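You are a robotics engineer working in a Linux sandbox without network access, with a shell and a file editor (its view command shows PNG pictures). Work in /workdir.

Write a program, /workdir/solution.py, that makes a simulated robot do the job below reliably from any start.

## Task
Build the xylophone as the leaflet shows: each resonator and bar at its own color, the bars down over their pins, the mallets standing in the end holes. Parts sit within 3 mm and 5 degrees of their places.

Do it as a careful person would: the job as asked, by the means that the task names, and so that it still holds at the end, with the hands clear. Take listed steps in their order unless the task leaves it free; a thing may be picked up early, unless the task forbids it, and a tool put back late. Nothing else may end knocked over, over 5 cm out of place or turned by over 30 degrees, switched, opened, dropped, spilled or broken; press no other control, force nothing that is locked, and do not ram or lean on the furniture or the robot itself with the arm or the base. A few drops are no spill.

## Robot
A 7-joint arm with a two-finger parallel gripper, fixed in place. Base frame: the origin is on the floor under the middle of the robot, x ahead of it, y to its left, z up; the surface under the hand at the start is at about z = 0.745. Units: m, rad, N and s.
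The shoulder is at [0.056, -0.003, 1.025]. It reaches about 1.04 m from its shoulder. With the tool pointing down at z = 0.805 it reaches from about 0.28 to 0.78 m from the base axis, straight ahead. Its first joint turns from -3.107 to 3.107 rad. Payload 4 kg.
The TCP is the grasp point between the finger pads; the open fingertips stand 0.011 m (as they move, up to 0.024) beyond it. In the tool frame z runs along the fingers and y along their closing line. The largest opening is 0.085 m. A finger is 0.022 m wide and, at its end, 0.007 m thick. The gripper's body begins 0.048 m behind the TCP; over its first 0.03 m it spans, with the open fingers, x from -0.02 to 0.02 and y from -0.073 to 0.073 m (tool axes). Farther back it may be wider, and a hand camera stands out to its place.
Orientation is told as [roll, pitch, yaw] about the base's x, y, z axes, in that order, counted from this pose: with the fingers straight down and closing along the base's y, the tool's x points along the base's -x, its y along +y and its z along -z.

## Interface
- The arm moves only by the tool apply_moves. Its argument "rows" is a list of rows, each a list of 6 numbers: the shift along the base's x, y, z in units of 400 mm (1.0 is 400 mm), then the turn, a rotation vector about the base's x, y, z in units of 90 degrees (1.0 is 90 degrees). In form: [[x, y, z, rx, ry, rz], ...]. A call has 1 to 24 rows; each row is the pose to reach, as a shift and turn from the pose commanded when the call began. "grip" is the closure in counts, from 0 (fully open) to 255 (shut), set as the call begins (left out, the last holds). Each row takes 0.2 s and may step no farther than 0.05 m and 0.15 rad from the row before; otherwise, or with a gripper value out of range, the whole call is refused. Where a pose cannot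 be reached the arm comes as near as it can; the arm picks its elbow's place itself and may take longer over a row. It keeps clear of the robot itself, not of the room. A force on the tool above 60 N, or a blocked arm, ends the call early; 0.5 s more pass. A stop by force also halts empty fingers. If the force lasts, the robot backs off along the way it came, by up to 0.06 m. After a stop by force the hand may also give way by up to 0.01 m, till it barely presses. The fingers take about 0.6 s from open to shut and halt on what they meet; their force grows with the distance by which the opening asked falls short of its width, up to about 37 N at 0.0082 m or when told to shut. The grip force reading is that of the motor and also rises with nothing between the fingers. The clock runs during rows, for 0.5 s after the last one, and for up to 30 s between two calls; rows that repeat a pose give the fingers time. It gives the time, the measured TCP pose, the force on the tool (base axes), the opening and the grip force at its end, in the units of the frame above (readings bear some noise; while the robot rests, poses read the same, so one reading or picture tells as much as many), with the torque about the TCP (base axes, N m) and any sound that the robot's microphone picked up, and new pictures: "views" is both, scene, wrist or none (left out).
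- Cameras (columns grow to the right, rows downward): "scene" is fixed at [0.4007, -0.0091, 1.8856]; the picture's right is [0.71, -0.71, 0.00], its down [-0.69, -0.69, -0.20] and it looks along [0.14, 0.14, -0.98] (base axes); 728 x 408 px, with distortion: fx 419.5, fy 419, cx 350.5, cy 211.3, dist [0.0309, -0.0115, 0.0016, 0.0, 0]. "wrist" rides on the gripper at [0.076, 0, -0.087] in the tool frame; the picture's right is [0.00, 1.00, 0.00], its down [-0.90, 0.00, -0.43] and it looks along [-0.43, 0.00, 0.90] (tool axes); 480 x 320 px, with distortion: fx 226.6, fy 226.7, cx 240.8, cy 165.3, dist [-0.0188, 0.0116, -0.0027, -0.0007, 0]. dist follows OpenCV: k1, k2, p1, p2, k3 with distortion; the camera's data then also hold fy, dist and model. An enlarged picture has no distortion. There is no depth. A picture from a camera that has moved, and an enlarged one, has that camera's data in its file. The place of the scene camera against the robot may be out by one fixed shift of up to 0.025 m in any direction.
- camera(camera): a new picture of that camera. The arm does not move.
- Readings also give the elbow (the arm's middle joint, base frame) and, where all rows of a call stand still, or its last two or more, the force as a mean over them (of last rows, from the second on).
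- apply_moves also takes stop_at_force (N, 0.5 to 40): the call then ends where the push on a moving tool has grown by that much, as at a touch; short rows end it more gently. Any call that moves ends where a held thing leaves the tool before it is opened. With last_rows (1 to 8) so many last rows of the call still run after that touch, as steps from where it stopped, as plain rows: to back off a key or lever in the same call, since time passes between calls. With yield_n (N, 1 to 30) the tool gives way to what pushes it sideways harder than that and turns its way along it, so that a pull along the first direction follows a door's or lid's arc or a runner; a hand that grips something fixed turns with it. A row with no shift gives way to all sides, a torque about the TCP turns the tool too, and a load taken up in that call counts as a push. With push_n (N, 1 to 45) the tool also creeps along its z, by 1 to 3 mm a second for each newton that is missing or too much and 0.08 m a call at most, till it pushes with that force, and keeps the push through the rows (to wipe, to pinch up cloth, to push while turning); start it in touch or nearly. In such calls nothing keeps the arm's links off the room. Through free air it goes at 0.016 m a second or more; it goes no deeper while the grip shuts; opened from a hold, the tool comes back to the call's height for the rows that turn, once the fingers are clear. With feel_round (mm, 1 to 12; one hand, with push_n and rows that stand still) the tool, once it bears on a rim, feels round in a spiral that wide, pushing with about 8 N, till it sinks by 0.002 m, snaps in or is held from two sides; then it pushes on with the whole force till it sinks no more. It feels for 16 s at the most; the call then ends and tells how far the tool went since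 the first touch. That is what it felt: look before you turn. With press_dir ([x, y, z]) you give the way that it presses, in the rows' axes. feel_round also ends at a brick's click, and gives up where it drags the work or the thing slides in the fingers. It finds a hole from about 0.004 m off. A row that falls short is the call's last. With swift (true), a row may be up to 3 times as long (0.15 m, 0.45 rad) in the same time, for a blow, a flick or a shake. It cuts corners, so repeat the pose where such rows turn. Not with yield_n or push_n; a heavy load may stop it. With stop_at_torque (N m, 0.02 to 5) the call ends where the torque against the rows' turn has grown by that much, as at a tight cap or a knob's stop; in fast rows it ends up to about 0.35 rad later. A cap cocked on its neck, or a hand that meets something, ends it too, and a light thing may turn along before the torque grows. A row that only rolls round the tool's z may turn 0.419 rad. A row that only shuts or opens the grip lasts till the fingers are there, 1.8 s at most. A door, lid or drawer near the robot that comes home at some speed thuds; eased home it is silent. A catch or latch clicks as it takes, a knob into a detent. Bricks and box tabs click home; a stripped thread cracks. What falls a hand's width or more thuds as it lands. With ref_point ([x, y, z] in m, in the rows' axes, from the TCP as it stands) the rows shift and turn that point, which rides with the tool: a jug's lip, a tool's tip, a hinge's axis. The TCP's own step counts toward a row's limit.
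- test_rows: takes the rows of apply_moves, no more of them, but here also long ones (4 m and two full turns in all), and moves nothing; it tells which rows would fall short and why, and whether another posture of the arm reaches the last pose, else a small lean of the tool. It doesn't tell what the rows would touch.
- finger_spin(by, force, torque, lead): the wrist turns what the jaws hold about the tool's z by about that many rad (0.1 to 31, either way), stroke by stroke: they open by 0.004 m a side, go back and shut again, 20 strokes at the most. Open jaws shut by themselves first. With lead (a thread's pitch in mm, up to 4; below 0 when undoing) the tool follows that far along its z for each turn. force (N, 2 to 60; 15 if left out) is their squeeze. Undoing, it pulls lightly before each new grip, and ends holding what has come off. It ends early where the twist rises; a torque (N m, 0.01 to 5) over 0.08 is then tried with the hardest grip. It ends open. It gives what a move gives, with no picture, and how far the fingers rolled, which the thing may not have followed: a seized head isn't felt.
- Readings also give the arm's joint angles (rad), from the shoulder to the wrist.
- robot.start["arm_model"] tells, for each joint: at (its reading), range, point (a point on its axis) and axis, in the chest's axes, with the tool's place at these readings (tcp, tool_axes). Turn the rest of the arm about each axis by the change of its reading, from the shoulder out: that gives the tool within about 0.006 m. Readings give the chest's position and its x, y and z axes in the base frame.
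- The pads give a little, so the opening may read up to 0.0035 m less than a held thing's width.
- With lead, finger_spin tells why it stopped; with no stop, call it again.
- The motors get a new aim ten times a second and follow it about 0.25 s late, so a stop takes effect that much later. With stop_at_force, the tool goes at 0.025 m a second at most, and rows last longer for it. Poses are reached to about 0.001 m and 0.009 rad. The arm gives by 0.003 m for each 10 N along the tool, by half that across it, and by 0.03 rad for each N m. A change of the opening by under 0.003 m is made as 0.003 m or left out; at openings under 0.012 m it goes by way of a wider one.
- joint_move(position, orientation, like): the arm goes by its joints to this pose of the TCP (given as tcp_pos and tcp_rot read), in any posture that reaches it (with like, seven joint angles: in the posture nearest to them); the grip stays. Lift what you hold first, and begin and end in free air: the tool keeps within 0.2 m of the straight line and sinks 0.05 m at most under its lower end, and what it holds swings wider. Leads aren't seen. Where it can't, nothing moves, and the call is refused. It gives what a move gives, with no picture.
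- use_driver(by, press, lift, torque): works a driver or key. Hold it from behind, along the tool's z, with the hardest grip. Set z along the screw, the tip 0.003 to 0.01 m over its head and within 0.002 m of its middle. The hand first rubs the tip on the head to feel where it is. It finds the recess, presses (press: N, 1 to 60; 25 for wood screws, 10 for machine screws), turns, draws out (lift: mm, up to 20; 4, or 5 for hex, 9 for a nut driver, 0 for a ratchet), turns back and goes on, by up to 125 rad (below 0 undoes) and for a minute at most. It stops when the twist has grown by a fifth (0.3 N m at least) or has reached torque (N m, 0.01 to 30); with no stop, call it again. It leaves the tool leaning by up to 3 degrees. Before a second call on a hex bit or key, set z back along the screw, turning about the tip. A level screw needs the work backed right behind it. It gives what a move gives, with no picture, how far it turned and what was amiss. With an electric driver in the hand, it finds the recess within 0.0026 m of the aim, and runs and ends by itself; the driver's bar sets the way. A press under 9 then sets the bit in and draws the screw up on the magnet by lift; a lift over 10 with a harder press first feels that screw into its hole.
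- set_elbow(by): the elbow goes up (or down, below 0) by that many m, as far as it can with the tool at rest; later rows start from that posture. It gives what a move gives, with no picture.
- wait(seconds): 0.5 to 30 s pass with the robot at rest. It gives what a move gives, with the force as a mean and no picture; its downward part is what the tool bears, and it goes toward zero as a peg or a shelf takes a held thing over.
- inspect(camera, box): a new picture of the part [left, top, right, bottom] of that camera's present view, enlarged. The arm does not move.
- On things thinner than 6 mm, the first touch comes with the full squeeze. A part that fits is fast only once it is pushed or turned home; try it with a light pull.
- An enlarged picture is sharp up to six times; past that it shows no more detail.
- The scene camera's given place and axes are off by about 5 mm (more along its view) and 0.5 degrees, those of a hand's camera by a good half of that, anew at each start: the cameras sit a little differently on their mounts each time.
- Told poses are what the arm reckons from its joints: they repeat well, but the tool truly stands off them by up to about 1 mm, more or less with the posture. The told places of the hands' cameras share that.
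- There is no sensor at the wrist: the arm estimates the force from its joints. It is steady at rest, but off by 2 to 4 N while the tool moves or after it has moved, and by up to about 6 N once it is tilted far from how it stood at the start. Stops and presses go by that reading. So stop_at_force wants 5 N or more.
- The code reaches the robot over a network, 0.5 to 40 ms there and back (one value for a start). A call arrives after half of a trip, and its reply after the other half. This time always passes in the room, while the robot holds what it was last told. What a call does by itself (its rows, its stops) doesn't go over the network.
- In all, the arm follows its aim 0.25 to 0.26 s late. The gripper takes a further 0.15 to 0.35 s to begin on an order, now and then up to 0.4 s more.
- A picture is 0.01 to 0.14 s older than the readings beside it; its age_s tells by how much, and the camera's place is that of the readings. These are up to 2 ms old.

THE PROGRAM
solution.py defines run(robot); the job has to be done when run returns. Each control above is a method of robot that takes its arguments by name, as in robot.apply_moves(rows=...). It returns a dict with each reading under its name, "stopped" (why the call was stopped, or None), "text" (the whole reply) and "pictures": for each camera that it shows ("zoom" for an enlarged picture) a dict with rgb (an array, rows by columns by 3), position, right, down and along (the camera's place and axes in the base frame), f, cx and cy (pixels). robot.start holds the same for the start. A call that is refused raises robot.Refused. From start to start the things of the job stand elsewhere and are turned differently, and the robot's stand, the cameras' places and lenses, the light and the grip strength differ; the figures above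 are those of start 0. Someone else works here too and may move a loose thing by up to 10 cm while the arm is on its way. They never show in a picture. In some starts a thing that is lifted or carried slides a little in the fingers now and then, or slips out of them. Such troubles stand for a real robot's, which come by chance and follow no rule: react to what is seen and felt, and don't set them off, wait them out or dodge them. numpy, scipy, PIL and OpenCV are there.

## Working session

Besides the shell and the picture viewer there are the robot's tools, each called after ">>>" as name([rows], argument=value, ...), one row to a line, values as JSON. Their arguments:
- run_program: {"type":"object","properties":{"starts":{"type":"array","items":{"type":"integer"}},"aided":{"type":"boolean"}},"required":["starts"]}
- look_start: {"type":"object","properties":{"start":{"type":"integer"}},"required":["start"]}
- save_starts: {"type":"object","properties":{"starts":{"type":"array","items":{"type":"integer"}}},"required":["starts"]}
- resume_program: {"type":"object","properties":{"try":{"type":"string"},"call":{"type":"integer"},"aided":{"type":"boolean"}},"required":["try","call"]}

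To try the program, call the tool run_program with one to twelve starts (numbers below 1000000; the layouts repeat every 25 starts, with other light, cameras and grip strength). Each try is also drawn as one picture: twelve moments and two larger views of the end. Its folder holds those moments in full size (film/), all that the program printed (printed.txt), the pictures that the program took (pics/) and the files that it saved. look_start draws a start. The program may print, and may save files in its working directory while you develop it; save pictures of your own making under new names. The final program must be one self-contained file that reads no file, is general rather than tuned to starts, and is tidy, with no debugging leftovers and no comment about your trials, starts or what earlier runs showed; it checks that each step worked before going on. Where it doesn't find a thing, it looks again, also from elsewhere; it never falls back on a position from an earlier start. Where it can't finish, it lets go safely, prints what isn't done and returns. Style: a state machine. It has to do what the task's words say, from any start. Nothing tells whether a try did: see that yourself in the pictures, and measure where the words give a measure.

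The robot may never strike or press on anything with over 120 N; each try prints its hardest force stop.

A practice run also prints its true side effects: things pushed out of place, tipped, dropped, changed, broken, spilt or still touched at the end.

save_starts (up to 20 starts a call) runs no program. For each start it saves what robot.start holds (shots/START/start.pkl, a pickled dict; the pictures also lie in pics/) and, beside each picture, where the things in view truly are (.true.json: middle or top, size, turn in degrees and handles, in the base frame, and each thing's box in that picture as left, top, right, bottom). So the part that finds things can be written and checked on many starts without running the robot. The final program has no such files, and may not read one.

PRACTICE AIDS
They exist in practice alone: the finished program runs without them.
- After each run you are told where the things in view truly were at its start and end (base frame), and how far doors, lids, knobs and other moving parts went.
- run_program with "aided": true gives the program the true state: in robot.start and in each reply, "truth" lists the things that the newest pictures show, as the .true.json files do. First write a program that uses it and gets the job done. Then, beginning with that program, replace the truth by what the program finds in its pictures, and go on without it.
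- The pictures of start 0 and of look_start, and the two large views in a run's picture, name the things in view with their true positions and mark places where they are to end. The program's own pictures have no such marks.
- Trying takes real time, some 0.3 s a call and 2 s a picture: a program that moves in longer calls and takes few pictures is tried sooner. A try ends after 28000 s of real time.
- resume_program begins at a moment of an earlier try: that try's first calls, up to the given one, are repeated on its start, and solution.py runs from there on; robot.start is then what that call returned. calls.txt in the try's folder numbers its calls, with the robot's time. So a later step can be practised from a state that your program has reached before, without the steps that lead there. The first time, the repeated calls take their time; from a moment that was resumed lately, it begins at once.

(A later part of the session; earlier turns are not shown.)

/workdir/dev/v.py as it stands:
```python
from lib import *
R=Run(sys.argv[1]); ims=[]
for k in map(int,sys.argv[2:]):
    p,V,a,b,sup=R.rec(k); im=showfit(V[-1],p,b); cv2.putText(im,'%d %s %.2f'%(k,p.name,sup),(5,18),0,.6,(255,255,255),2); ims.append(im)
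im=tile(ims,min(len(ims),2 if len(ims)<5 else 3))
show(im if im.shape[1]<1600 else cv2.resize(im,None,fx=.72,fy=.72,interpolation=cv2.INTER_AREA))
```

View /workdir/pics/a.png

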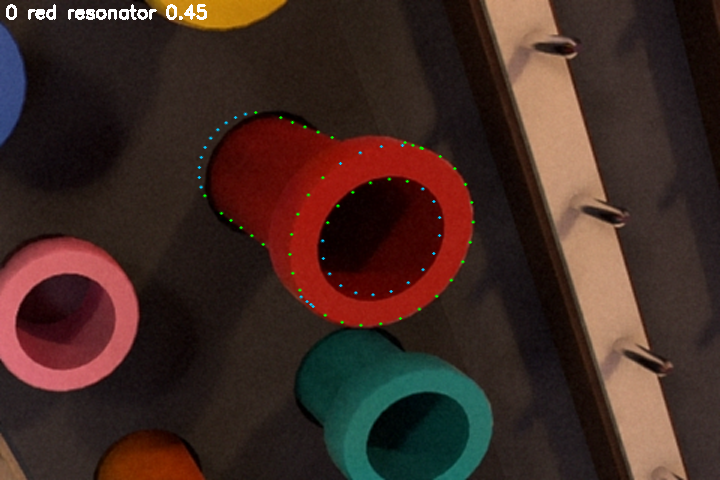

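>>> run_program(starts=[5])

```text
start 5: the program ran to its end; ended at 111 s after 52 calls; force stops 0; side effects: none; picture: runs/012_start5/film.png
truly, at the start (base frame, m): xylophone frame middle [0.564, -0.003, 0.793], turned -85.0 degrees; red resonator middle [0.486, -0.313, 0.795], turned -90.0 degrees; red xylophone bar middle [0.495, 0.332, 0.761], turned 1.0 degrees; orange resonator middle [0.428, -0.257, 0.791], turned -90.0 degrees; orange xylophone bar middle [0.621, 0.326, 0.761], turned 1.0 degrees; yellow resonator middle [0.544, -0.313, 0.787], turned -90.0 degrees; yellow xylophone bar middle [0.36, 0.337, 0.761], turned -175.0 degrees; green resonator middle [0.37, -0.257, 0.785], turned -90.0 degrees; green xylophone bar middle [0.579, 0.333, 0.761], turned 1.0 degrees; teal resonator middle [0.428, -0.313, 0.781], turned -90.0 degrees; teal xylophone bar middle [0.453, 0.323, 0.761], turned 1.0 degrees; blue resonator middle [0.544, -0.257, 0.778], turned -90.0 degrees; blue xylophone bar middle [0.663, 0.335, 0.761], turned 1.0 degrees; purple resonator middle [0.37, -0.313, 0.776], turned -90.0 degrees; purple xylophone bar middle [0.537, 0.325, 0.761], turned 1.0 degrees; pink resonator middle [0.486, -0.257, 0.774], turned -90.0 degrees
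truly, at the end (base frame, m): xylophone frame middle [0.564, -0.003, 0.793], turned -85.0 degrees; red resonator middle [0.552, 0.138, 0.801], turned -40.0 degrees; red xylophone bar middle [0.495, 0.332, 0.761], turned 1.0 degrees; orange resonator middle [0.428, -0.257, 0.791], turned -90.0 degrees; orange xylophone bar middle [0.621, 0.326, 0.761], turned 1.0 degrees; yellow resonator middle [0.544, -0.313, 0.787], turned -90.0 degrees; yellow xylophone bar middle [0.36, 0.337, 0.761], turned -175.0 degrees; green resonator middle [0.37, -0.257, 0.785], turned -90.0 degrees; green xylophone bar middle [0.579, 0.333, 0.761], turned 1.0 degrees; teal resonator middle [0.428, -0.313, 0.781], turned -90.0 degrees; teal xylophone bar middle [0.453, 0.323, 0.761], turned 1.0 degrees; blue resonator middle [0.544, -0.257, 0.778], turned -90.0 degrees; blue xylophone bar middle [0.663, 0.335, 0.761], turned 1.0 degrees; purple resonator middle [0.37, -0.313, 0.776], turned -90.0 degrees; purple xylophone bar middle [0.537, 0.325, 0.761], turned 1.0 degrees; pink resonator middle [0.486, -0.257, 0.774], turned -90.0 degrees
Not mounted: red resonator, orange resonator, yellow resonator, green resonator, teal resonator, blue resonator, purple resonator, pink resonator, pin rail, pin rail, red bar, orange bar, yellow bar, green bar, teal bar, blue bar, purple bar, pink bar, mallet, mallet
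```

```bash
cd /workdir/dev; sed -n '/LOCATE/,$p' ../runs/012_start5/log.txt | cut -c1-150; python3 v.py 012 2 3 4 5
```

```text
58 29 LOCATE red resonator
    true support 0.67
  aside 0.67 74 <-0.1 -0.2 -0.3 y-0.0 t2.9>
  plan 0.76 <-0.0 -0.0 14.4 y0.0 t180.0> seat tool <485.5 -311.8 899.9 y-30.0 t180.0> -30.00
    true support 0.54
    true support 0.53
  above 0.54 0.53 76 <0.4 0.2 0.6 y0.0 t0.9> <486.0 -311.6 836.1 y0.0 t0.9>
85 30 PICK red resonator
  gripped 32.80 20.30 [0.2, 0.3, 0.2] [1.1, 0.0, 2.7]
92 30 MOUNT red resonator
  frame 1.00 83 <0.6 -0.0 0.4 y-0.0 t0.0>
    true support 0.71
  held 0.71 76 [0.4, 0.6, 1.6] [-0.2, -0.3, -0.0]
  align [-1.0, 0.9, 93.6] [0.3, -0.3, -0.0]
  frame 1.00 67 <0.1 0.1 0.1 y0.0 t0.0>
    true support 0.69
  held 0.69 76 [-0.3, -0.0, 0.5] [-0.0, 0.1, -0.0]
  align [0.1, -0.4, 74.5] [0.3, -0.2, -0.0]
  lowered 0.66 [1.4, 0.1, 3.8] 32.80
107 30 CHECK red resonator
  frame 0.90 59 <-0.7 0.4 -0.0 y0.0 t0.0>
    true support 0.50
  check 0.50 76 <1.5 0.4 2.8 y0.0 t0.5>
SETBACK red resonator the part does not sit at its place
107 30 RECOVER red resonator
107 30 PARK red resonator
```

View /workdir/pics/a.png

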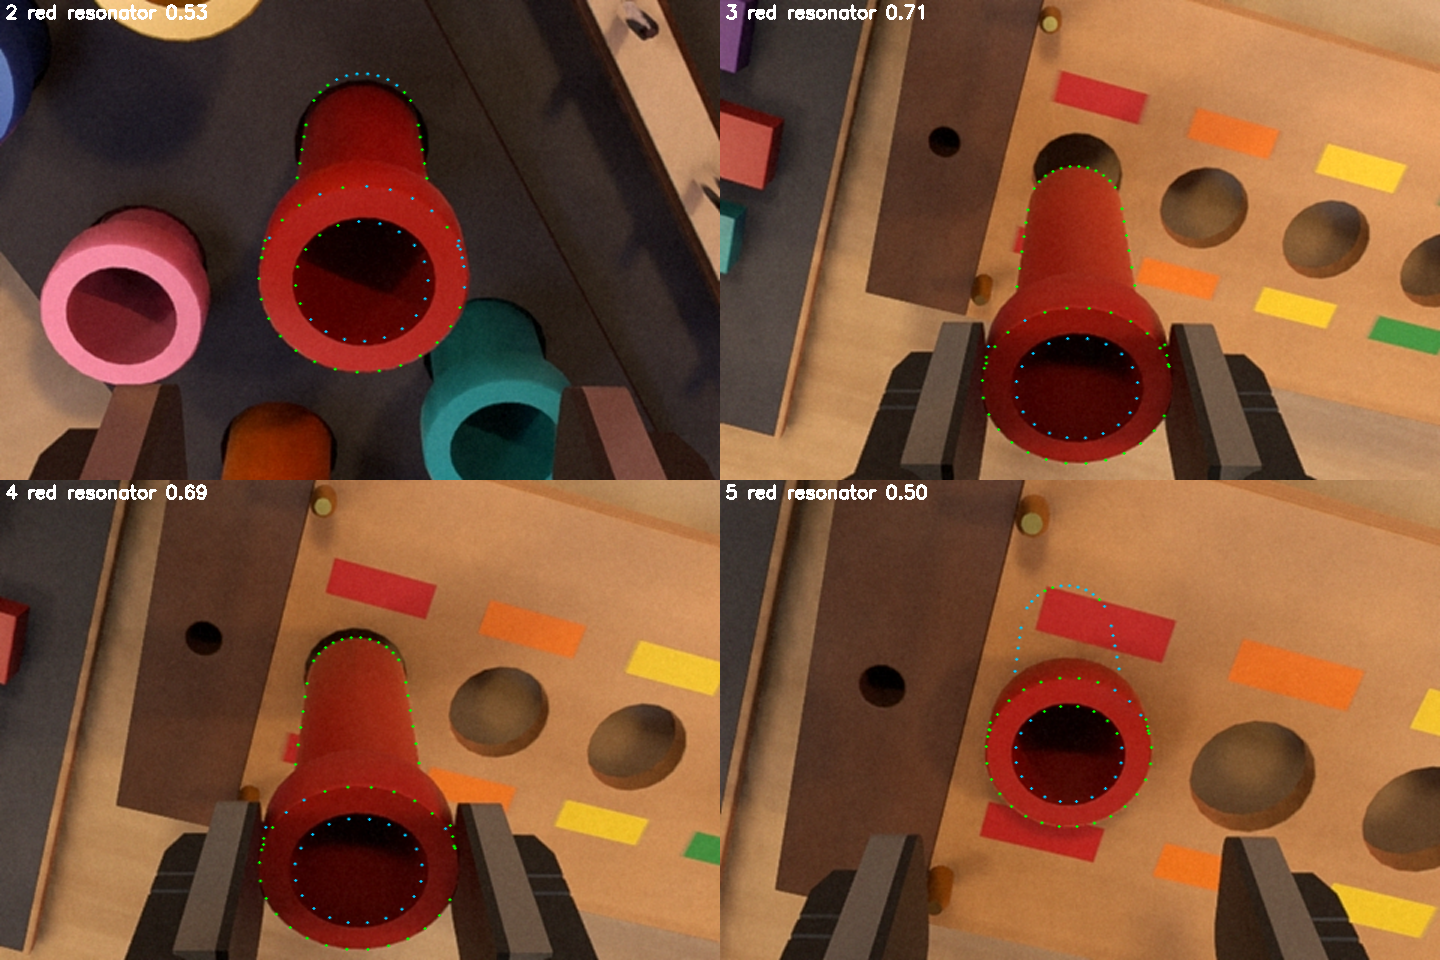

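```bash
cd /workdir/dev; wc -l src/*.py; cat build.py; cat src/05_dev.py; cat src/10_base.py
```

```text
   11 src/05_dev.py
  268 src/10_base.py
  341 src/15_vision.py
  124 src/20_arm.py
   49 src/30_frame.py
  292 src/40_parts.py
  103 src/50_scene.py
  122 src/60_plan.py
  327 src/70_build.py
   46 src/t_collect.py
 1683 total
import glob,sys,re
final=len(sys.argv)>1 and sys.argv[1]=='final'
files=sorted(glob.glob('/workdir/dev/src/[0-9]*.py'))
dev=files.pop(0)
text=''.join(open(f).read() for f in files)
if final:
    out=[]
    for l in text.split('\n'):
        if l.endswith('#DD'): out.append(l[4:-5])
        elif not l.endswith('#D'): out.append(l)
    text='\n'.join(out)
else:
    text=text.replace('\nMM = 1e-3','\n'+open(dev).read()+'MM = 1e-3',1)
    for extra in sys.argv[1:]: text+='\n'+open(extra).read()
compile(text,'solution.py','exec')
open('/workdir/solution.py','w').write(text); print(len(text.split('\n')),'lines')
import pickle, time  #D
PICS, RECS = [], []  #D
LOGF = None  #D
def log(*items):  #D
    def text(x):  #D
        if isinstance(x, Pose): return "<%.1f %.1f %.1f y%.1f t%.1f>" % (*x.t * 1e3, x.yaw / DEG, x.tilt / DEG)  #D
        if isinstance(x, tuple): return " ".join(map(text, x))  #D
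        if isinstance(x, (float, np.floating)): return "%.2f" % x  #D
        if isinstance(x, np.ndarray): return str(x.round(1).tolist())  #D
        return str(x)  #D
    print(text(items), file=LOGF, flush=True)  #D
"""Builds the xylophone as its leaflet shows: resonators, pin rails, bars, mallets.

Every part is found in the hand camera's pictures by fitting a model of its edges. It is
looked at again just before it is gripped, measured in the fingers, lowered onto its place
under a force limit and checked there.
"""
from dataclasses import dataclass
from enum import Enum, auto
from functools import cached_property, lru_cache
from itertools import product

import cv2
import numpy as np
from scipy.ndimage import gaussian_filter1d
from scipy.optimize import least_squares
from scipy.spatial import cKDTree
from scipy.spatial.transform import Rotation

MM = 1e-3
DEG = np.pi / 180
EX, EY, EZ = np.eye(3)

# ---------------------------------------------------------------- the kit (m)
# The frame's axes lie in the middle of its deck: x from red to pink, y to the back, z up.
TABLE_Z = 0.745
TRAY_HALF, TRAY_HEIGHT = (0.165, 0.105), 0.010
DECK_HEIGHT = 0.085
DECK_Z = TABLE_Z + DECK_HEIGHT
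DECK_HALF = (0.162, 0.056)
FRAME_HALF = (0.195, 0.066)
NOTE_X = (np.arange(8) - 3.5) * 0.040
MARK_HALF, MARK_Y = (0.0127, 0.0046), 0.0245
SOCKET_RADIUS = 0.0132
DOWEL_X, DOWEL_HEIGHT, RAIL_Y = 0.159, 0.012, 0.043
END_HOLE_X, END_HOLE_RADIUS = 0.180, 0.0045
LEAFLET_HALF, LEAFLET_HEIGHT, LEAFLET_LEAN = 0.205, 0.34, 28 * DEG

COLOURS = ("red", "orange", "yellow", "green", "teal", "blue", "purple", "pink")
LETTERS = "CDEFGABC"
PAINT = np.array([(200, 48, 45), (250, 125, 42), (235, 185, 50), (70, 125, 52),
                  (45, 135, 122), (52, 72, 138), (112, 55, 128), (245, 130, 152)])
WOOD = (205, 130, 68)
# hue and its spread (degrees), saturation from pale to full, least brightness
PAINT_RANGE = ((2, 7, 0.40, 0.65, 0.12), (19, 8, 0.62, 0.85, 0.20), (41, 9, 0.45, 0.70, 0.20),
               (105, 35, 0.18, 0.33, 0.08), (182, 22, 0.20, 0.35, 0.08), (227, 16, 0.22, 0.38, 0.08),
               (283, 28, 0.22, 0.38, 0.08), (340, 15, 0.15, 0.30, 0.35))

# ---------------------------------------------------------------- the robot (m)
SHOULDER = np.array([0.058, 0.0, 1.025])
UPPER_ARM, FOREARM, WRIST_TO_TCP = 0.421, 0.314, 0.310
REACH = (0.27, 0.722)
HOVER = 0.05


# ================================================================ geometry
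def turn(axis, angle=1.0):
    return cv2.Rodrigues(np.asarray(axis, float) * angle)[0]


def rotvec(R):
    return Rotation.from_matrix(R).as_rotvec()


def unit(v):
    return v / np.maximum(np.linalg.norm(v, axis=-1, keepdims=True), 1e-12)


def wrap(angle):
    return (angle + np.pi) % (2 * np.pi) - np.pi


def bearing(v):
    return np.arctan2(v[1], v[0])


def level(angle):
    return np.array([np.cos(angle), np.sin(angle), 0.0])


def swing(a, b):
    """The least rotation that takes direction a to direction b."""
    axis = np.cross(a, b)
    return turn(unit(axis), np.arctan2(np.linalg.norm(axis), np.dot(a, b)))


class Pose:
    """A rigid transform; `pose @ other` chains poses or maps rows of points."""

    def __init__(self, t=(0, 0, 0), R=np.eye(3)):
        self.t, self.R = np.array(t, float), np.array(R, float)

    def __matmul__(self, other):
        if isinstance(other, Pose):
            return Pose(self.R @ other.t + self.t, self.R @ other.R)
        return np.asarray(other) @ self.R.T + self.t

    @property
    def inv(self):
        return Pose(-self.t @ self.R, self.R.T)

    @property
    def yaw(self):
        return bearing(self.R[:, 0])

    @property
    def tilt(self):
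        return np.arccos(np.clip(self.R[2, 2], -1, 1))

    def shifted(self, by):
        return Pose(self.t + by, self.R)

    def nudged(self, step, axes=None):
        """Shifted by step[:3] and turned by step[3:], both in the given axes or its own."""
        axes = self.R if axes is None else axes
        return Pose(self.t + axes @ step[:3], turn(axes @ step[3:]) @ self.R)


def ramp(value, start, end):
    return np.clip((value - start) / (end - start), 0, 1)


def flat(position, yaw=0.0):
    return Pose(position, turn(EZ, yaw))


def down(heading, lean=(0, 0, 0)):
    """Tool axes: fingers down, the camera's side toward `heading`, then turned by `lean`."""
    return turn(lean) @ turn(EZ, heading) @ np.diag([1.0, -1.0, -1.0])


def wrist_of(tool):
    return tool.t - WRIST_TO_TCP * tool.R[:, 2]


def wrist_angles(tool):
    """How far the wrist bends and twists for this pose, with the elbow up."""
    arm = wrist_of(tool) - SHOULDER
    span = np.linalg.norm(arm)
    corner = np.arccos(np.clip((span ** 2 + FOREARM ** 2 - UPPER_ARM ** 2) / (2 * span * FOREARM), -1, 1))
    slope = np.arcsin(arm[2] / span) - corner
    x, y, z = (np.cos(slope) * level(bearing(arm)) + np.sin(slope) * EZ) @ tool.R
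    return np.arccos(np.clip(z, -1, 1)), np.arctan2(y, x)


def heading_and_lean(pose):
    """Undoes `down`; the heading is counted the way round that the wrist can take."""
    tip = swing(-EZ, pose.R[:, 2])
    near = bearing(wrist_of(pose) - SHOULDER) + wrist_angles(pose)[1]
    return near + wrap(bearing(tip.T @ pose.R[:, 0]) - near), rotvec(tip)


def in_reach(tool):
    bend, twist = wrist_angles(tool)
    return (REACH[0] < np.linalg.norm(wrist_of(tool) - SHOULDER) < REACH[1]
            and 12 * DEG < bend < 118 * DEG and abs(twist) < 160 * DEG)


def within_reach(tool):
    """The pose, drawn toward the shoulder or pushed from it as far as the arm needs."""
    arm = wrist_of(tool) - SHOULDER
    near, far = (np.sqrt(max(r * r - arm[2] ** 2, 0.05)) for r in REACH)
    span = np.hypot(*arm[:2])
    return tool.shifted(level(bearing(arm)) * (np.clip(span, near + 0.01, far - 0.005) - span))


def between(a, b, step=0.04, twist=0.13):
    """Poses from a (left out) to b, close enough together to be rows."""
    (head_a, lean_a), (head_b, lean_b) = heading_and_lean(a), heading_and_lean(b)
    angle = abs(head_b - head_a) + np.linalg.norm(lean_b - lean_a)
    count = int(np.ceil(max(np.linalg.norm(b.t - a.t) / step, angle / twist, 1)))
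    return [Pose(a.t + s * (b.t - a.t),
                 down(head_a + s * (head_b - head_a), lean_a + s * (lean_b - lean_a)))
            for s in np.arange(1, count + 1) / count]


def chain(start, *legs, twist=0.13):
    """Rows from the start along (target, step) legs."""
    poses = [start]
    for target, step in legs:
        poses += between(poses[-1], target, step, twist)
    return poses[1:]


@dataclass
class Box:
    pose: Pose
    half: np.ndarray

    @staticmethod
    def spanning(low, high):
        low, high = np.array(low), np.array(high)
        return Box(Pose((low + high) / 2), np.abs(high - low) / 2)

    def distance(self, points):
        out = np.abs(self.pose.inv @ points) - self.half
        return np.linalg.norm(np.maximum(out, 0), axis=-1) + np.minimum(out.max(axis=-1), 0)

    def hides(self, eye, points):
        start = self.pose.inv @ eye
        ray = self.pose.inv @ points - start + 1e-12
        ends = np.stack([(-self.half - start) / ray, (self.half - start) / ray])
        enter, leave = ends.min(axis=0).max(axis=-1), ends.max(axis=0).min(axis=-1)
        return (enter < leave) & (enter < 1) & (leave > 0)

    def placed(self, pose):
        return Box(pose @ self.pose, self.half)

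    def grown(self, by):
        return Box(self.pose, self.half + by)

    def corners(self):
        return self.pose @ (self.half * np.array(list(product((-1, 1), repeat=3))))

    @cached_property
    def bounds(self):
        extent = np.abs(self.pose.R) @ self.half
        return self.pose.t - extent, self.pose.t + extent

    def surface(self, spacing):
        ticks = [np.linspace(-h, h, int(2 * h / spacing) + 2) for h in self.half]
        points = np.stack(np.meshgrid(*ticks), axis=-1).reshape(-1, 3)
        return self.pose @ points[np.any(np.abs(points) > self.half - 1e-9, axis=1)]


def clearance(points, boxes, margins=0.0, enough=0.03):
    """The least distance of the points from the boxes, less the points' margins."""
    margins = np.broadcast_to(margins, len(points))
    low, high = points.min(axis=0) - enough, points.max(axis=0) + enough
    least = enough
    for box in boxes:
        if np.all(box.bounds[0] < high) and np.all(box.bounds[1] > low):
            near = points[:, 2] < box.bounds[1][2] + enough
            least = (box.distance(points[near]) - margins[near]).min(initial=least)
    return least


# ================================================================ the hand's shape
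def tip_depth(gap):
    """How far the fingertips stand beyond the TCP."""
    return np.interp(gap, [0.015, 0.025, 0.031, 0.041, 0.052, 0.070, 0.085],
                     [0.024, 0.0237, 0.023, 0.022, 0.0204, 0.016, 0.0105])


def finger_boxes(gap):
    tip, inner = tip_depth(gap), gap / 2
    shapes = [(0.011, inner, inner + 0.0072, tip - 0.038, tip),
              (0.008, inner + 0.007, inner + 0.017, tip - 0.045, tip - 0.014),
              (0.015, inner + 0.001, inner + 0.028, tip - 0.060, tip - 0.037),
              (0.020, inner + 0.002, 0.057 + gap / 5, -0.085, tip - 0.052)]
    return [Box.spanning((-x, side * y0, z0), (x, side * y1, z1))
            for x, y0, y1, z0, z1 in shapes for side in (-1, 1)]


BODY_BOXES = [Box.spanning((-0.020, -0.040, -0.075), (0.020, 0.040, -0.048)),
              Box.spanning((-0.038, -0.043, -0.150), (0.038, 0.043, -0.075)),
              Box.spanning((-0.046, -0.046, -0.350), (0.046, 0.046, -0.150)),
              Box.spanning((0.040, -0.024, -0.125), (0.104, 0.024, -0.074)),
              Box.spanning((0.046, -0.046, -0.205), (0.100, 0.046, -0.160))]


@lru_cache
def hand_points(millimetres):
    """Points on the hand at an opening, and the room that each wants around it."""
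    boxes = finger_boxes(millimetres * MM) + BODY_BOXES
    spacing = [0.006] * 4 + [0.012] * 4 + [0.02] * 5
    margin = [0.0] * 4 + [0.003] * 4 + [0.008] * 5
    points = [box.surface(step) for box, step in zip(boxes, spacing)]
    return np.concatenate(points), np.repeat(margin, [len(p) for p in points])
```

```bash
cd /workdir/dev; cat src/15_vision.py
```

```text
# ================================================================ pictures
def to_lab(rgb):
    return cv2.cvtColor(np.asarray(rgb, np.float32) / 255, cv2.COLOR_RGB2Lab)


def told_camera(picture):
    axes = np.column_stack([picture[name] for name in ("right", "down", "along")])
    return Pose(picture["position"], Rotation.from_matrix(axes).as_matrix())


class View:
    """A picture without distortion, with the true pose of its camera."""

    def __init__(self, picture, camera, tool=None, gap=0.0):
        self.rgb = picture["rgb"]
        self.lab = to_lab(self.rgb)
        smooth = cv2.GaussianBlur(self.rgb.astype(np.float32) / 255, (0, 0), 0.7)
        self.hue, self.saturation, self.value = cv2.split(cv2.cvtColor(smooth, cv2.COLOR_RGB2HSV))
        self.f, self.centre = picture["f"], np.array([picture["cx"], picture["cy"]])
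        self.camera, self.tool = camera, tool
        self.size = np.array(self.rgb.shape[1::-1])
        self.screens = [box.placed(tool) for box in finger_boxes(gap)] if tool else []
        self.clear = 1 - self.covered_by(self.screens)

    def project(self, points):
        local = self.camera.inv @ points
        return self.f * local[..., :2] / np.maximum(local[..., 2:], 1e-3) + self.centre

    def covered_by(self, boxes):
        mask = np.zeros(self.rgb.shape[:2], np.float32)
        for box in boxes:
            pixels = np.clip(self.project(box.corners()), -9999, 9999).round().astype(np.int32)
            cv2.fillConvexPoly(mask, cv2.convexHull(pixels), 1.0)
        return mask

    def sees(self, points, screens=(), border=3):
        pixels = self.project(points)
        seen = np.all((pixels > border) & (pixels < self.size - 1 - border), axis=-1)
        for box in [*self.screens, *screens]:
            seen &= ~box.hides(self.camera.t, points)
        return seen

    def read(self, pixels, image, border=cv2.BORDER_CONSTANT):
        """Values of the image at a two-dimensional array of pixel positions."""
        return cv2.remap(image, pixels.astype(np.float32), None, cv2.INTER_LINEAR, borderMode=border)

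    def pixel_size(self, point):
        return (self.camera.inv @ point)[2] / self.f

    def hue_near(self, hue, spread):
        return ramp(np.abs(np.abs(np.abs(self.hue - hue) - 180) - 180), 1.5 * spread, 0.7 * spread)

    @cached_property
    def paints(self):
        """For each note, how much each pixel looks like its paint."""
        return [self.hue_near(hue, spread) * ramp(self.saturation, pale, full) * ramp(self.value, dark, 1.6 * dark)
                for hue, spread, pale, full, dark in PAINT_RANGE]

    @cached_property
    def wooden(self):
        return (self.hue_near(28, 16) > 0.5) & (np.abs(self.saturation - 0.46) < 0.26) & (self.value > 0.4)

    def grey(self, darkest, lightest):
        """How grey each pixel is beside the table's wood, within shares of the wood's brightness."""
        wood = self.wooden if self.wooden.any() else ~self.wooden
        light = self.value / np.median(self.value[wood])
        return (ramp(self.saturation / np.median(self.saturation[wood]), 0.85, 0.6)
                * (light > darkest) * (light < lightest))


def stands_out(image, size, limit):
    """How much brighter each pixel is than its neighbourhood, from -0.5 to 0.5."""
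    light = np.log(image + 0.03)
    return np.clip((light - cv2.blur(light, (size, size))) / limit, -1, 1) / 2


def grid_on(pose, half, step):
    """A grid of points on the xy plane of a pose; x runs along the rows."""
    x, y = (np.arange(-round(h / step), round(h / step) + 1) * step for h in half)
    return pose @ np.stack([*np.meshgrid(x, y), np.zeros((len(y), len(x)))], axis=-1)


class Survey:
    """Views of a patch of the table, merged on level planes to search for shapes."""
    STEP = 2 * MM

    def __init__(self, views, middle, half, known=()):
        self.views, self.yaw = views, middle.yaw
        self.grid = grid_on(flat([*middle.t[:2], 0], self.yaw), half, self.STEP)
        self.open = [view.clear for view in views]
        self.pass_over(known)

    def pass_over(self, boxes):
        """Leaves things that are already accounted for out of later searches."""
        self.open = [mask * (1 - view.covered_by(boxes)) for view, mask in zip(self.views, self.open)]

    def plan(self, feature, z):
        """The mean of feature(view) on the grid at height z."""
        ground = self.ground(z)
        corners = np.array([(0, 0), (-1, 0), (-1, -1), (0, -1)]) % ground.shape[1::-1]
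        total = np.zeros((*ground.shape[:2], 2), np.float32)
        for view, mask in zip(self.views, self.open):
            local = view.camera.inv @ ground[corners[:, 1], corners[:, 0]]
            pixels = view.f * local[:, :2] / local[:, 2:] + view.centre
            warp = cv2.getPerspectiveTransform(np.float32(pixels), np.float32(corners))
            total += cv2.warpPerspective(np.float32(np.dstack([feature(view) * mask, mask])), warp,
                                         ground.shape[1::-1])
        return total[..., 0] / np.maximum(total[..., 1], 0.5)

    def ground(self, z):
        return self.grid + z * EZ

    def search(self, clues, z, size, yaws=(0.0,), count=2, apart=0.02):
        """The poses of the best matches at height z; a clue is a feature and its pattern(x, y)."""
        plans = [self.plan(feature, z) for feature, _ in clues]
        ground, local = self.ground(z), grid_on(Pose(), (size, size), self.STEP)
        best, best_yaw = np.full(plans[0].shape, -np.inf), np.zeros(plans[0].shape)
        for yaw in yaws:
            x, y, _ = np.moveaxis(flat((0, 0, 0), yaw).inv @ local, -1, 0)
            score = sum(cv2.filter2D(plan, -1, np.float32(pattern(x, y)), borderType=cv2.BORDER_CONSTANT)
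                        for plan, (_, pattern) in zip(plans, clues))
            best_yaw[score > best] = yaw
            best = np.maximum(best, score)
        matches = []
        for _ in range(count):
            at = np.unravel_index(best.argmax(), best.shape)
            if best[at] > 0.1:
                matches.append(flat(ground[at], self.yaw + best_yaw[at]))
            best[np.linalg.norm(ground - ground[at], axis=-1) < apart] = -np.inf
        return matches


def contrast(inside, *outsides):
    """A pattern that gives the mean over `inside` less the means over the `outsides`."""
    return inside / inside.sum() - sum(part / part.sum() for part in outsides) / max(len(outsides), 1)


def slab_pattern(long, wide, halo=0.006):
    def pattern(x, y):
        along, across = np.abs(x) - long, np.abs(y) - wide
        return contrast(ramp(np.maximum(along, across), 1 * MM, -1 * MM),
                        (along < 0) & (across > 2 * MM) & (across < halo),
                        (across < 0) & (along > 2 * MM) & (along < halo + 2 * MM))
    return pattern


def ring_pattern(*rings):
    """The first ring against the others; each is given by its two radii."""
    def pattern(x, y):
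        radius = np.hypot(x, y)
        return contrast(*(ramp(radius, inner - MM, inner + MM) * ramp(radius, outer + MM, outer - MM)
                          for inner, outer in rings))
    return pattern


# ================================================================ fitting models to edges
@dataclass
class Edges:
    """Points on the borders of even faces, with the way along and the way into the face."""
    points: np.ndarray
    along: np.ndarray
    inward: np.ndarray
    face: np.ndarray

    @staticmethod
    def of(points, along, inward):
        along, inward = (np.broadcast_to(v, points.shape) for v in (along, inward))
        return Edges(points, along, inward, np.zeros(len(points), int))

    @staticmethod
    def joined(pieces, one_face=False):
        """All the pieces; their faces stay apart unless they are to count as one."""
        pieces = [piece for piece in pieces if len(piece.points)] or [NO_EDGES]
        firsts = np.cumsum([0] + [piece.face.max(initial=0) + 1 for piece in pieces])
        faces = np.concatenate([piece.face + first for piece, first in zip(pieces, firsts)])
        columns = zip(*((piece.points, piece.along, piece.inward) for piece in pieces))
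        return Edges(*map(np.concatenate, columns), faces * (not one_face))

    def __getitem__(self, keep):
        return Edges(self.points[keep], self.along[keep], self.inward[keep], self.face[keep])

    def placed(self, pose):
        return Edges(pose @ self.points, self.along @ pose.R.T, self.inward @ pose.R.T, self.face)


NO_EDGES = Edges.of(np.zeros((0, 3)), EX, EY)


def line(a, b, inward, count):
    a, b = np.array(a, float), np.array(b, float)
    share = (np.arange(count)[:, None] + 0.5) / count
    return Edges.of(a + share * (b - a), unit(b - a), inward)


def oblong(centre, half, counts):
    pieces = []
    for side in (-1, 1):
        for along, across, long, wide, count in ((EX, EY, half[0], half[1], counts[0]),
                                                 (EY, EX, half[1], half[0], counts[1])):
            middle, reach = centre + side * wide * across, (long - 1 * MM) * along
            pieces.append(line(middle - reach, middle + reach, -side * across, count))
    return Edges.joined(pieces, one_face=True)


def circle(centre, radius, count, hole=False, middle=0.0, spread=np.pi):
    angle = middle + ((np.arange(count) + 0.5) / count * 2 - 1) * spread
    out = np.column_stack([np.cos(angle), np.sin(angle), np.zeros(count)])
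    return Edges.of(centre + radius * out, np.cross(EZ, out), out if hole else -out)


def flanks(eye, half, top, bottom, counts):
    """The lower borders of those sides of a block that show broadly from the eye."""
    pieces = []
    for across, along, count in ((1, 0, counts[0]), (0, 1, counts[1])):
        out, reach = np.eye(3)[across] * np.sign(eye[across]), np.eye(3)[along] * half[along]
        middle = out * half[across] + bottom * EZ
        if unit(eye - middle) @ out * (top - bottom) > 2.5 * MM:
            pieces.append(line(middle - reach, middle + reach, EZ, count))
    return Edges.joined(pieces)


def wall(eye, radius, low, high, count, foot=np.zeros(3)):
    """The two outlines of an upright cylinder's wall."""
    sight = eye - foot
    spread = np.arccos(radius / max(np.hypot(*sight[:2]), radius))
    outs = [level(bearing(sight) + side * spread) for side in (-1, 1) if spread > 0.5]
    return Edges.joined([line(foot + radius * out + low * EZ, foot + radius * out + high * EZ, -out, count)
                         for out in outs])


def rim(eye, radius, z, inward, count):
    """The arc where the near side of an upright cylinder's wall ends."""
    spread = np.arccos(radius / max(np.hypot(*eye[:2]), radius))
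    arc = circle(z * EZ, radius, count * (spread > 0.5), middle=bearing(eye), spread=0.8 * spread)
    return Edges.of(arc.points, arc.along, inward * EZ)


def clear_of_disc(edges, eye, radius, z):
    """The edges that a level disc on the z axis does not hide."""
    ray = eye - edges.points
    share = (z - edges.points[:, 2]) / ray[:, 2]
    crossing = edges.points + share[:, None] * ray
    return edges[(share < 0) | (share > 1) | (np.hypot(*crossing[:, :2].T) > radius)]


def find_edges(view, edges, reach):
    """Looks across each edge for where its face's colour ends: places, normals, strengths."""
    at = view.project(edges.points)
    along = unit(view.project(edges.points + 0.1 * MM * edges.along) - at)
    normal = along[:, ::-1] * (1, -1)
    inside = view.project(edges.points + 0.1 * MM * edges.inward) - at
    normal *= np.where((normal * inside).sum(axis=1) > 0, -1, 1)[:, None]
    pad = 6
    offsets = np.arange(-np.ceil(2 * reach) - pad, np.ceil(2 * reach) + pad + 1) / 2
    across = at[:, None] + normal[:, None] * offsets[:, None]
    profile = sum(view.read(across + k * along[:, None], view.lab, cv2.BORDER_REPLICATE)
                  for k in (-1, 0, 1)) / 3
    slope = 2 * np.linalg.norm(gaussian_filter1d(profile, 1.7, axis=1, order=1), axis=2)
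    before = np.roll(profile, 4, axis=1)
    usual = np.zeros((len(at), 3))
    sample = len(offsets) // 2 - int(min(reach, 3)) - 4
    for face in np.unique(edges.face):
        usual[edges.face == face] = np.median(profile[edges.face == face, sample], axis=0)
    odd = np.linalg.norm((before - usual[:, None]) * (0.7, 1, 1), axis=2)
    peak = (slope >= np.roll(slope, 1, axis=1)) & (slope > np.roll(slope, -1, axis=1))
    merit = peak * np.sqrt(slope) / (1 + (odd / 10) ** 2) / (1 + (offsets / reach) ** 2)
    rows, best = np.arange(len(at)), merit[:, pad:-pad].argmax(axis=1) + pad
    left, top, right = (slope[rows, best + k] for k in (-1, 0, 1))
    fine = np.clip((left - right) / (2 * np.minimum(left - 2 * top + right, -1e-6)), -0.5, 0.5)
    strength = ramp(top, 0.8, 2.8) * peak[rows, best] * (odd[rows, best] < 30)
    return at + normal * (offsets[best] + fine / 2)[:, None], normal, strength


@dataclass
class Fit:
    pose: Pose
    support: float = 0.0
    count: int = 0


def fit(views, model, start, sigma, reach, screens=(), axes=None):
    """The pose near `start` at which the model's edges lie on those of the views.

    `model(eye)` gives the edges that show from a point in the model's axes; `sigma` is how far
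    the start may be off, along and about the given axes or its own.
    """
    sigma = np.maximum(np.array(sigma, float), 1e-7)
    step, support, count = np.zeros(6), 0.0, 0
    for search in (reach, reach / 2, 1 * MM, 1 * MM):
        pose, found = start.nudged(step, axes), []
        for view in views:
            if view.sees(pose.t, border=-200):
                edges = model(pose.inv @ view.camera.t)
                edges = edges[view.sees(pose @ edges.points, screens, border=5)]
                if len(edges.points):
                    world = edges.placed(pose)
                    pixels = max(search / view.pixel_size(world.points.mean(axis=0)), 2.0)
                    found.append((view, edges.points, pixels, *find_edges(view, world, pixels)))
        count = sum(len(entry[1]) for entry in found)
        if count < 12:
            return Fit(pose)
        strength = np.concatenate([entry[5] for entry in found])
        window = np.concatenate([np.full(len(entry[1]), entry[2]) for entry in found])

        def misses(trial):
            moved = start.nudged(trial, axes)
            return np.concatenate([((view.project(moved @ points) - at) * normal).sum(axis=1)
                                   for view, points, _, at, normal, _ in found])

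        miss = misses(step)
        slopes = np.column_stack([(misses(step + 1e-5 * e) - miss) / 1e-5 for e in np.eye(6)])
        for share in (0.6, 0.4, 0.25, 0.25):
            weight = strength / (1 + (miss / (share * window)) ** 2) ** 2 / (share * window) ** 2 / 4
            stiffness = slopes.T @ (slopes * weight[:, None]) + np.diag(sigma ** -2)
            step = step - np.linalg.solve(stiffness, slopes.T @ (weight * miss) + step / sigma ** 2)
            miss = misses(step)
        support = float(np.mean(strength * (np.abs(miss) < window / 2)))
    return Fit(start.nudged(step, axes), support, count)


def best_fit(views, model, starts, sigma, reach, screens=(), axes=None, enough=0.9):
    """The best of the fits from several starts."""
    best = Fit(starts[0])
    for start in starts:
        best = max(best, fit(views, model, start, sigma, reach, screens, axes), key=lambda f: f.support)
        if best.support > enough:
            break
    return best


def around(pose, *distances):
    """The pose, and copies shifted to all sides by each distance."""
    return [pose] + [pose.shifted(distance * level(pose.yaw + angle))
                     for distance in distances for angle in np.arange(8) * np.pi / 4]


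def leeway(shift, lift, tilt, spin):
    """A `sigma` for `fit`, from millimetres and degrees."""
    return np.r_[np.array([shift, shift, lift]) * MM, np.array([tilt, tilt, spin]) * DEG]
```

```bash
cd /workdir/dev; cat src/20_arm.py src/30_frame.py
```

```text
# ================================================================ the arm
class Setback(Exception):
    """A step did not work out."""


class Arm:
    """Moves the tool, works the fingers and takes pictures."""

    def __init__(self, robot):
        self.robot = robot
        self.reading = robot.start
        self.aim = self.tool
        lens = robot.start["pictures"]["wrist"]
        self.lens = lens["f"], np.array([lens["cx"], lens["cy"]]), np.array(lens["rgb"].shape[1::-1])
        axes = Rotation.from_matrix(np.array(robot.start["arm_model"]["tool_axes"]).T).as_matrix()
        self.told_mount = Pose(self.tool.t, axes).inv @ told_camera(lens)
        self.mount = self.told_mount

    @property
    def tool(self):
        turned = Rotation.from_euler("xyz", self.reading["tcp_rot"]).as_matrix()
        return Pose(self.reading["tcp_pos"], turned @ down(np.pi))

    @property
    def gap(self):
        return self.reading["finger_gap"]

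    def unfold(self, ahead):
        """Takes the posture with the elbow up and the wrist in the middle of its range."""
        self.follow(between(self.aim, self.aim.shifted(EZ * max(1.15 - self.aim.t[2], 0))))
        self.aim = Pose(SHOULDER * EX + 0.40 * level(ahead) + 1.12 * EZ, down(ahead))
        self.reading = self.robot.joint_move(position=self.aim.t.tolist(),
                                             orientation=[0, 0, float(wrap(ahead - np.pi))],
                                             like=[float(ahead), 0.2, 0, 1.4, 0, 1.5, 0])

    def follow(self, poses, gap=None, force=None):
        """Runs through the poses; False where a force or a joint's end stopped it."""
        options = {} if force is None else {"stop_at_force": force}
        if gap is not None:
            options["grip"] = int(np.clip(round((0.0852 - gap) / 0.000334), 0, 255))
        while poses:
            start = self.aim
            count = next((i for i, pose in enumerate(poses[:24])
                          if np.linalg.norm(rotvec(pose.R @ start.R.T)) > 2.8), 24)
            batch, poses = poses[:count], poses[count:]
            rows = [[*(pose.t - start.t) / 0.4, *rotvec(pose.R @ start.R.T) / (np.pi / 2)]
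                    for pose in batch]
            self.reading = self.robot.apply_moves(rows=np.array(rows).tolist(), **options)
            self.aim, tool = batch[-1], self.tool
            if self.reading["stopped"] or "out of reach" in self.reading["text"]: log("  stop", self.reading["stopped"] or self.reading["text"][:200], self.reading["contact_force"], (tool.t - self.aim.t) / MM)  #D
            error = tool.t - self.aim.t
            twisted = np.linalg.norm(rotvec(tool.R @ self.aim.R.T)) > 0.03
            if self.reading["stopped"] or "out of reach" in self.reading["text"]:
                way = unit(self.aim.t - start.t)
                on_line = start.t + way * np.dot(tool.t - start.t, way)
                self.aim = Pose(on_line if np.linalg.norm(on_line - tool.t) < 2 * MM else tool.t,
                                tool.R if twisted else self.aim.R)
                return False
            if force is None:
                gain = 1.0 if np.linalg.norm(error) > 2 * MM else 0.2
                self.aim = Pose(self.aim.t + gain * error, tool.R if twisted else self.aim.R)
        return True

    def run(self, poses, gap=None, settle=2):
        if not self.follow(poses + poses[-1:] * settle, gap):
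            raise Setback("the arm was stopped on its way")

    def move(self, *targets, gap=None, settle=2):
        self.run(chain(self.aim, *((target, 0.04) for target in targets)), gap, settle)

    def creep(self, *legs, force=7.0):
        """Goes slowly along (target, step) legs; False where it touched something on the way."""
        return self.follow(chain(self.aim, *legs, twist=0.03), force=force)

    def grip(self, gap):
        self.follow([self.aim] * 4, gap)
        return self.gap

    def pixels_of(self, points, tool=None):
        f, centre, _ = self.lens
        local = ((tool or self.tool) @ self.mount).inv @ np.atleast_2d(points)
        return f * local[:, :2] / np.maximum(local[:, 2:], 1e-3) + centre

    def look(self, points=None, zoom=6.0):
        """A picture from the hand, enlarged as far as it still shows the points."""
        size = self.lens[2]
        low, high = np.zeros(2), size
        if points is not None:
            pixels = np.clip(self.pixels_of(points), 0, size)
            low, high = pixels.min(axis=0), pixels.max(axis=0)
        extent = size * min(max(((high - low + 8) / size).max(), 1 / zoom), 1.0)
        return self.look_through(np.clip((low + high - extent) / 2, 0, size - extent), extent)

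    def look_through(self, corner, extent):
        box = [int(round(v)) for v in (*corner, *(np.add(corner, extent)))]
        picture = self.robot.inspect(camera="wrist", box=box)["pictures"]["zoom"]
        tool = told_camera(picture) @ self.told_mount.inv
        PICS.append((tool @ self.mount, tool, self.gap))  #D
        return View(picture, tool @ self.mount, tool, self.gap)

    def look_ahead(self):
        """The largest picture that the fingers stay out of."""
        size = self.lens[2]
        return self.look_through((size[0] / 6, 0), size / 1.5)

    def look_from_above(self):
        rows, columns = self.robot.start["pictures"]["scene"]["rgb"].shape[:2]
        picture = self.robot.inspect(camera="scene", box=[0, 0, columns, rows])["pictures"]["zoom"]
        PICS.append((told_camera(picture), None, 0))  #D
        return View(picture, told_camera(picture))

    def vantage(self, point, heading, distance, lean=0.0, aside=0.0):
        """A tool pose with the point in the middle of `look_ahead`, or off it by an angle to the
        side, leaning as the reach needs."""
        outward = np.cross(level(bearing(point - SHOULDER)), EZ)
        for extra in np.arange(0, 40, 5) * DEG:
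            R = turn(outward, extra) @ down(heading, np.cross(level(heading), EZ) * lean)
            sight = R @ turn(EY, -11 * DEG) @ turn(EX, aside) @ EZ
            tool = Pose(point - distance * sight - R @ self.mount.t, R)
            if np.linalg.norm(wrist_of(tool) - SHOULDER) < REACH[1]:
                break
        return within_reach(tool)


# ================================================================ finding the frame
def mark_edges(notes=range(8)):
    return Edges.joined([oblong(np.array([NOTE_X[n], side * MARK_Y, 0]), MARK_HALF, (5, 2))
                         for n in notes for side in (-1, 1)])


def search_frame(view, near, half=0.45):
    """The best match of the deck's colour marks near a point: its score and the frame's pose."""
    step = 3 * MM
    ground = grid_on(flat([*near[:2], DECK_Z]), (half, half), step)
    chroma = view.read(view.project(ground), view.lab[..., 1:] * view.clear[..., None])
    chroma -= cv2.blur(chroma, (15, 15))
    local = grid_on(Pose(), (0.165, 0.165), step)
    paints = (to_lab([PAINT])[0] - to_lab([[WOOD]])[0])[:, 1:]
    best = (-1.0, None)
    for yaw in np.arange(0, 360, 3) * DEG:
        x, y, _ = np.moveaxis(flat((0, 0, 0), yaw).inv @ local, -1, 0)
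        note = np.abs(x[..., None] - NOTE_X).argmin(axis=-1)
        painted = (np.abs(x - NOTE_X[note]) < MARK_HALF[0]) & (np.abs(np.abs(y) - MARK_Y) < MARK_HALF[1])
        pattern = cv2.GaussianBlur(paints[note] * painted[..., None], (0, 0), 0.8)
        pattern -= cv2.blur(pattern, (15, 15))
        deck = ((np.abs(x) < DECK_HALF[0]) & (np.abs(y) < 0.045)).astype(np.float32)
        match = cv2.matchTemplate(chroma, pattern * deck[..., None], cv2.TM_CCORR)
        power = cv2.matchTemplate((chroma ** 2).sum(axis=2) + 4, deck, cv2.TM_CCORR)
        score = match / np.sqrt(power * (pattern ** 2 * deck[..., None]).sum())
        row, column = np.unravel_index(score.argmax(), score.shape)
        if score[row, column] > best[0]:
            middle = len(local) // 2
            best = (float(score[row, column]), flat(ground[row + middle, column + middle], yaw))
    return best


def calibrate(mount, tools, sightings, frame):
    """The camera's true mount, the frame's pose and the largest miss that is left, from the
    frame's pose in the camera at each tool pose."""
    corners = np.array([(x, y, 0) for x in (-0.14, 0.14) for y in (-0.03, 0.03)])

    def misses(x):
        true_mount, true_frame = mount.nudged(x[:6]), frame.nudged(np.r_[x[6:9], 0, 0, x[9]])
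        gaps = [(tool @ true_mount @ seen) @ corners - true_frame @ corners
                for tool, seen in zip(tools, sightings)]
        return np.r_[np.ravel(gaps) / (0.7 * MM), x[:3] / (4 * MM), x[3:6] / (0.6 * DEG),
                     (true_frame.t[2] - DECK_Z) / (1 * MM)]

    x = least_squares(misses, np.zeros(10), loss="soft_l1", x_scale=MM).x
    worst = np.abs(misses(x)[:-7]).max() * 0.7 * MM
    return mount.nudged(x[:6]), frame.nudged(np.r_[x[6:9], 0, 0, x[9]]), worst
```

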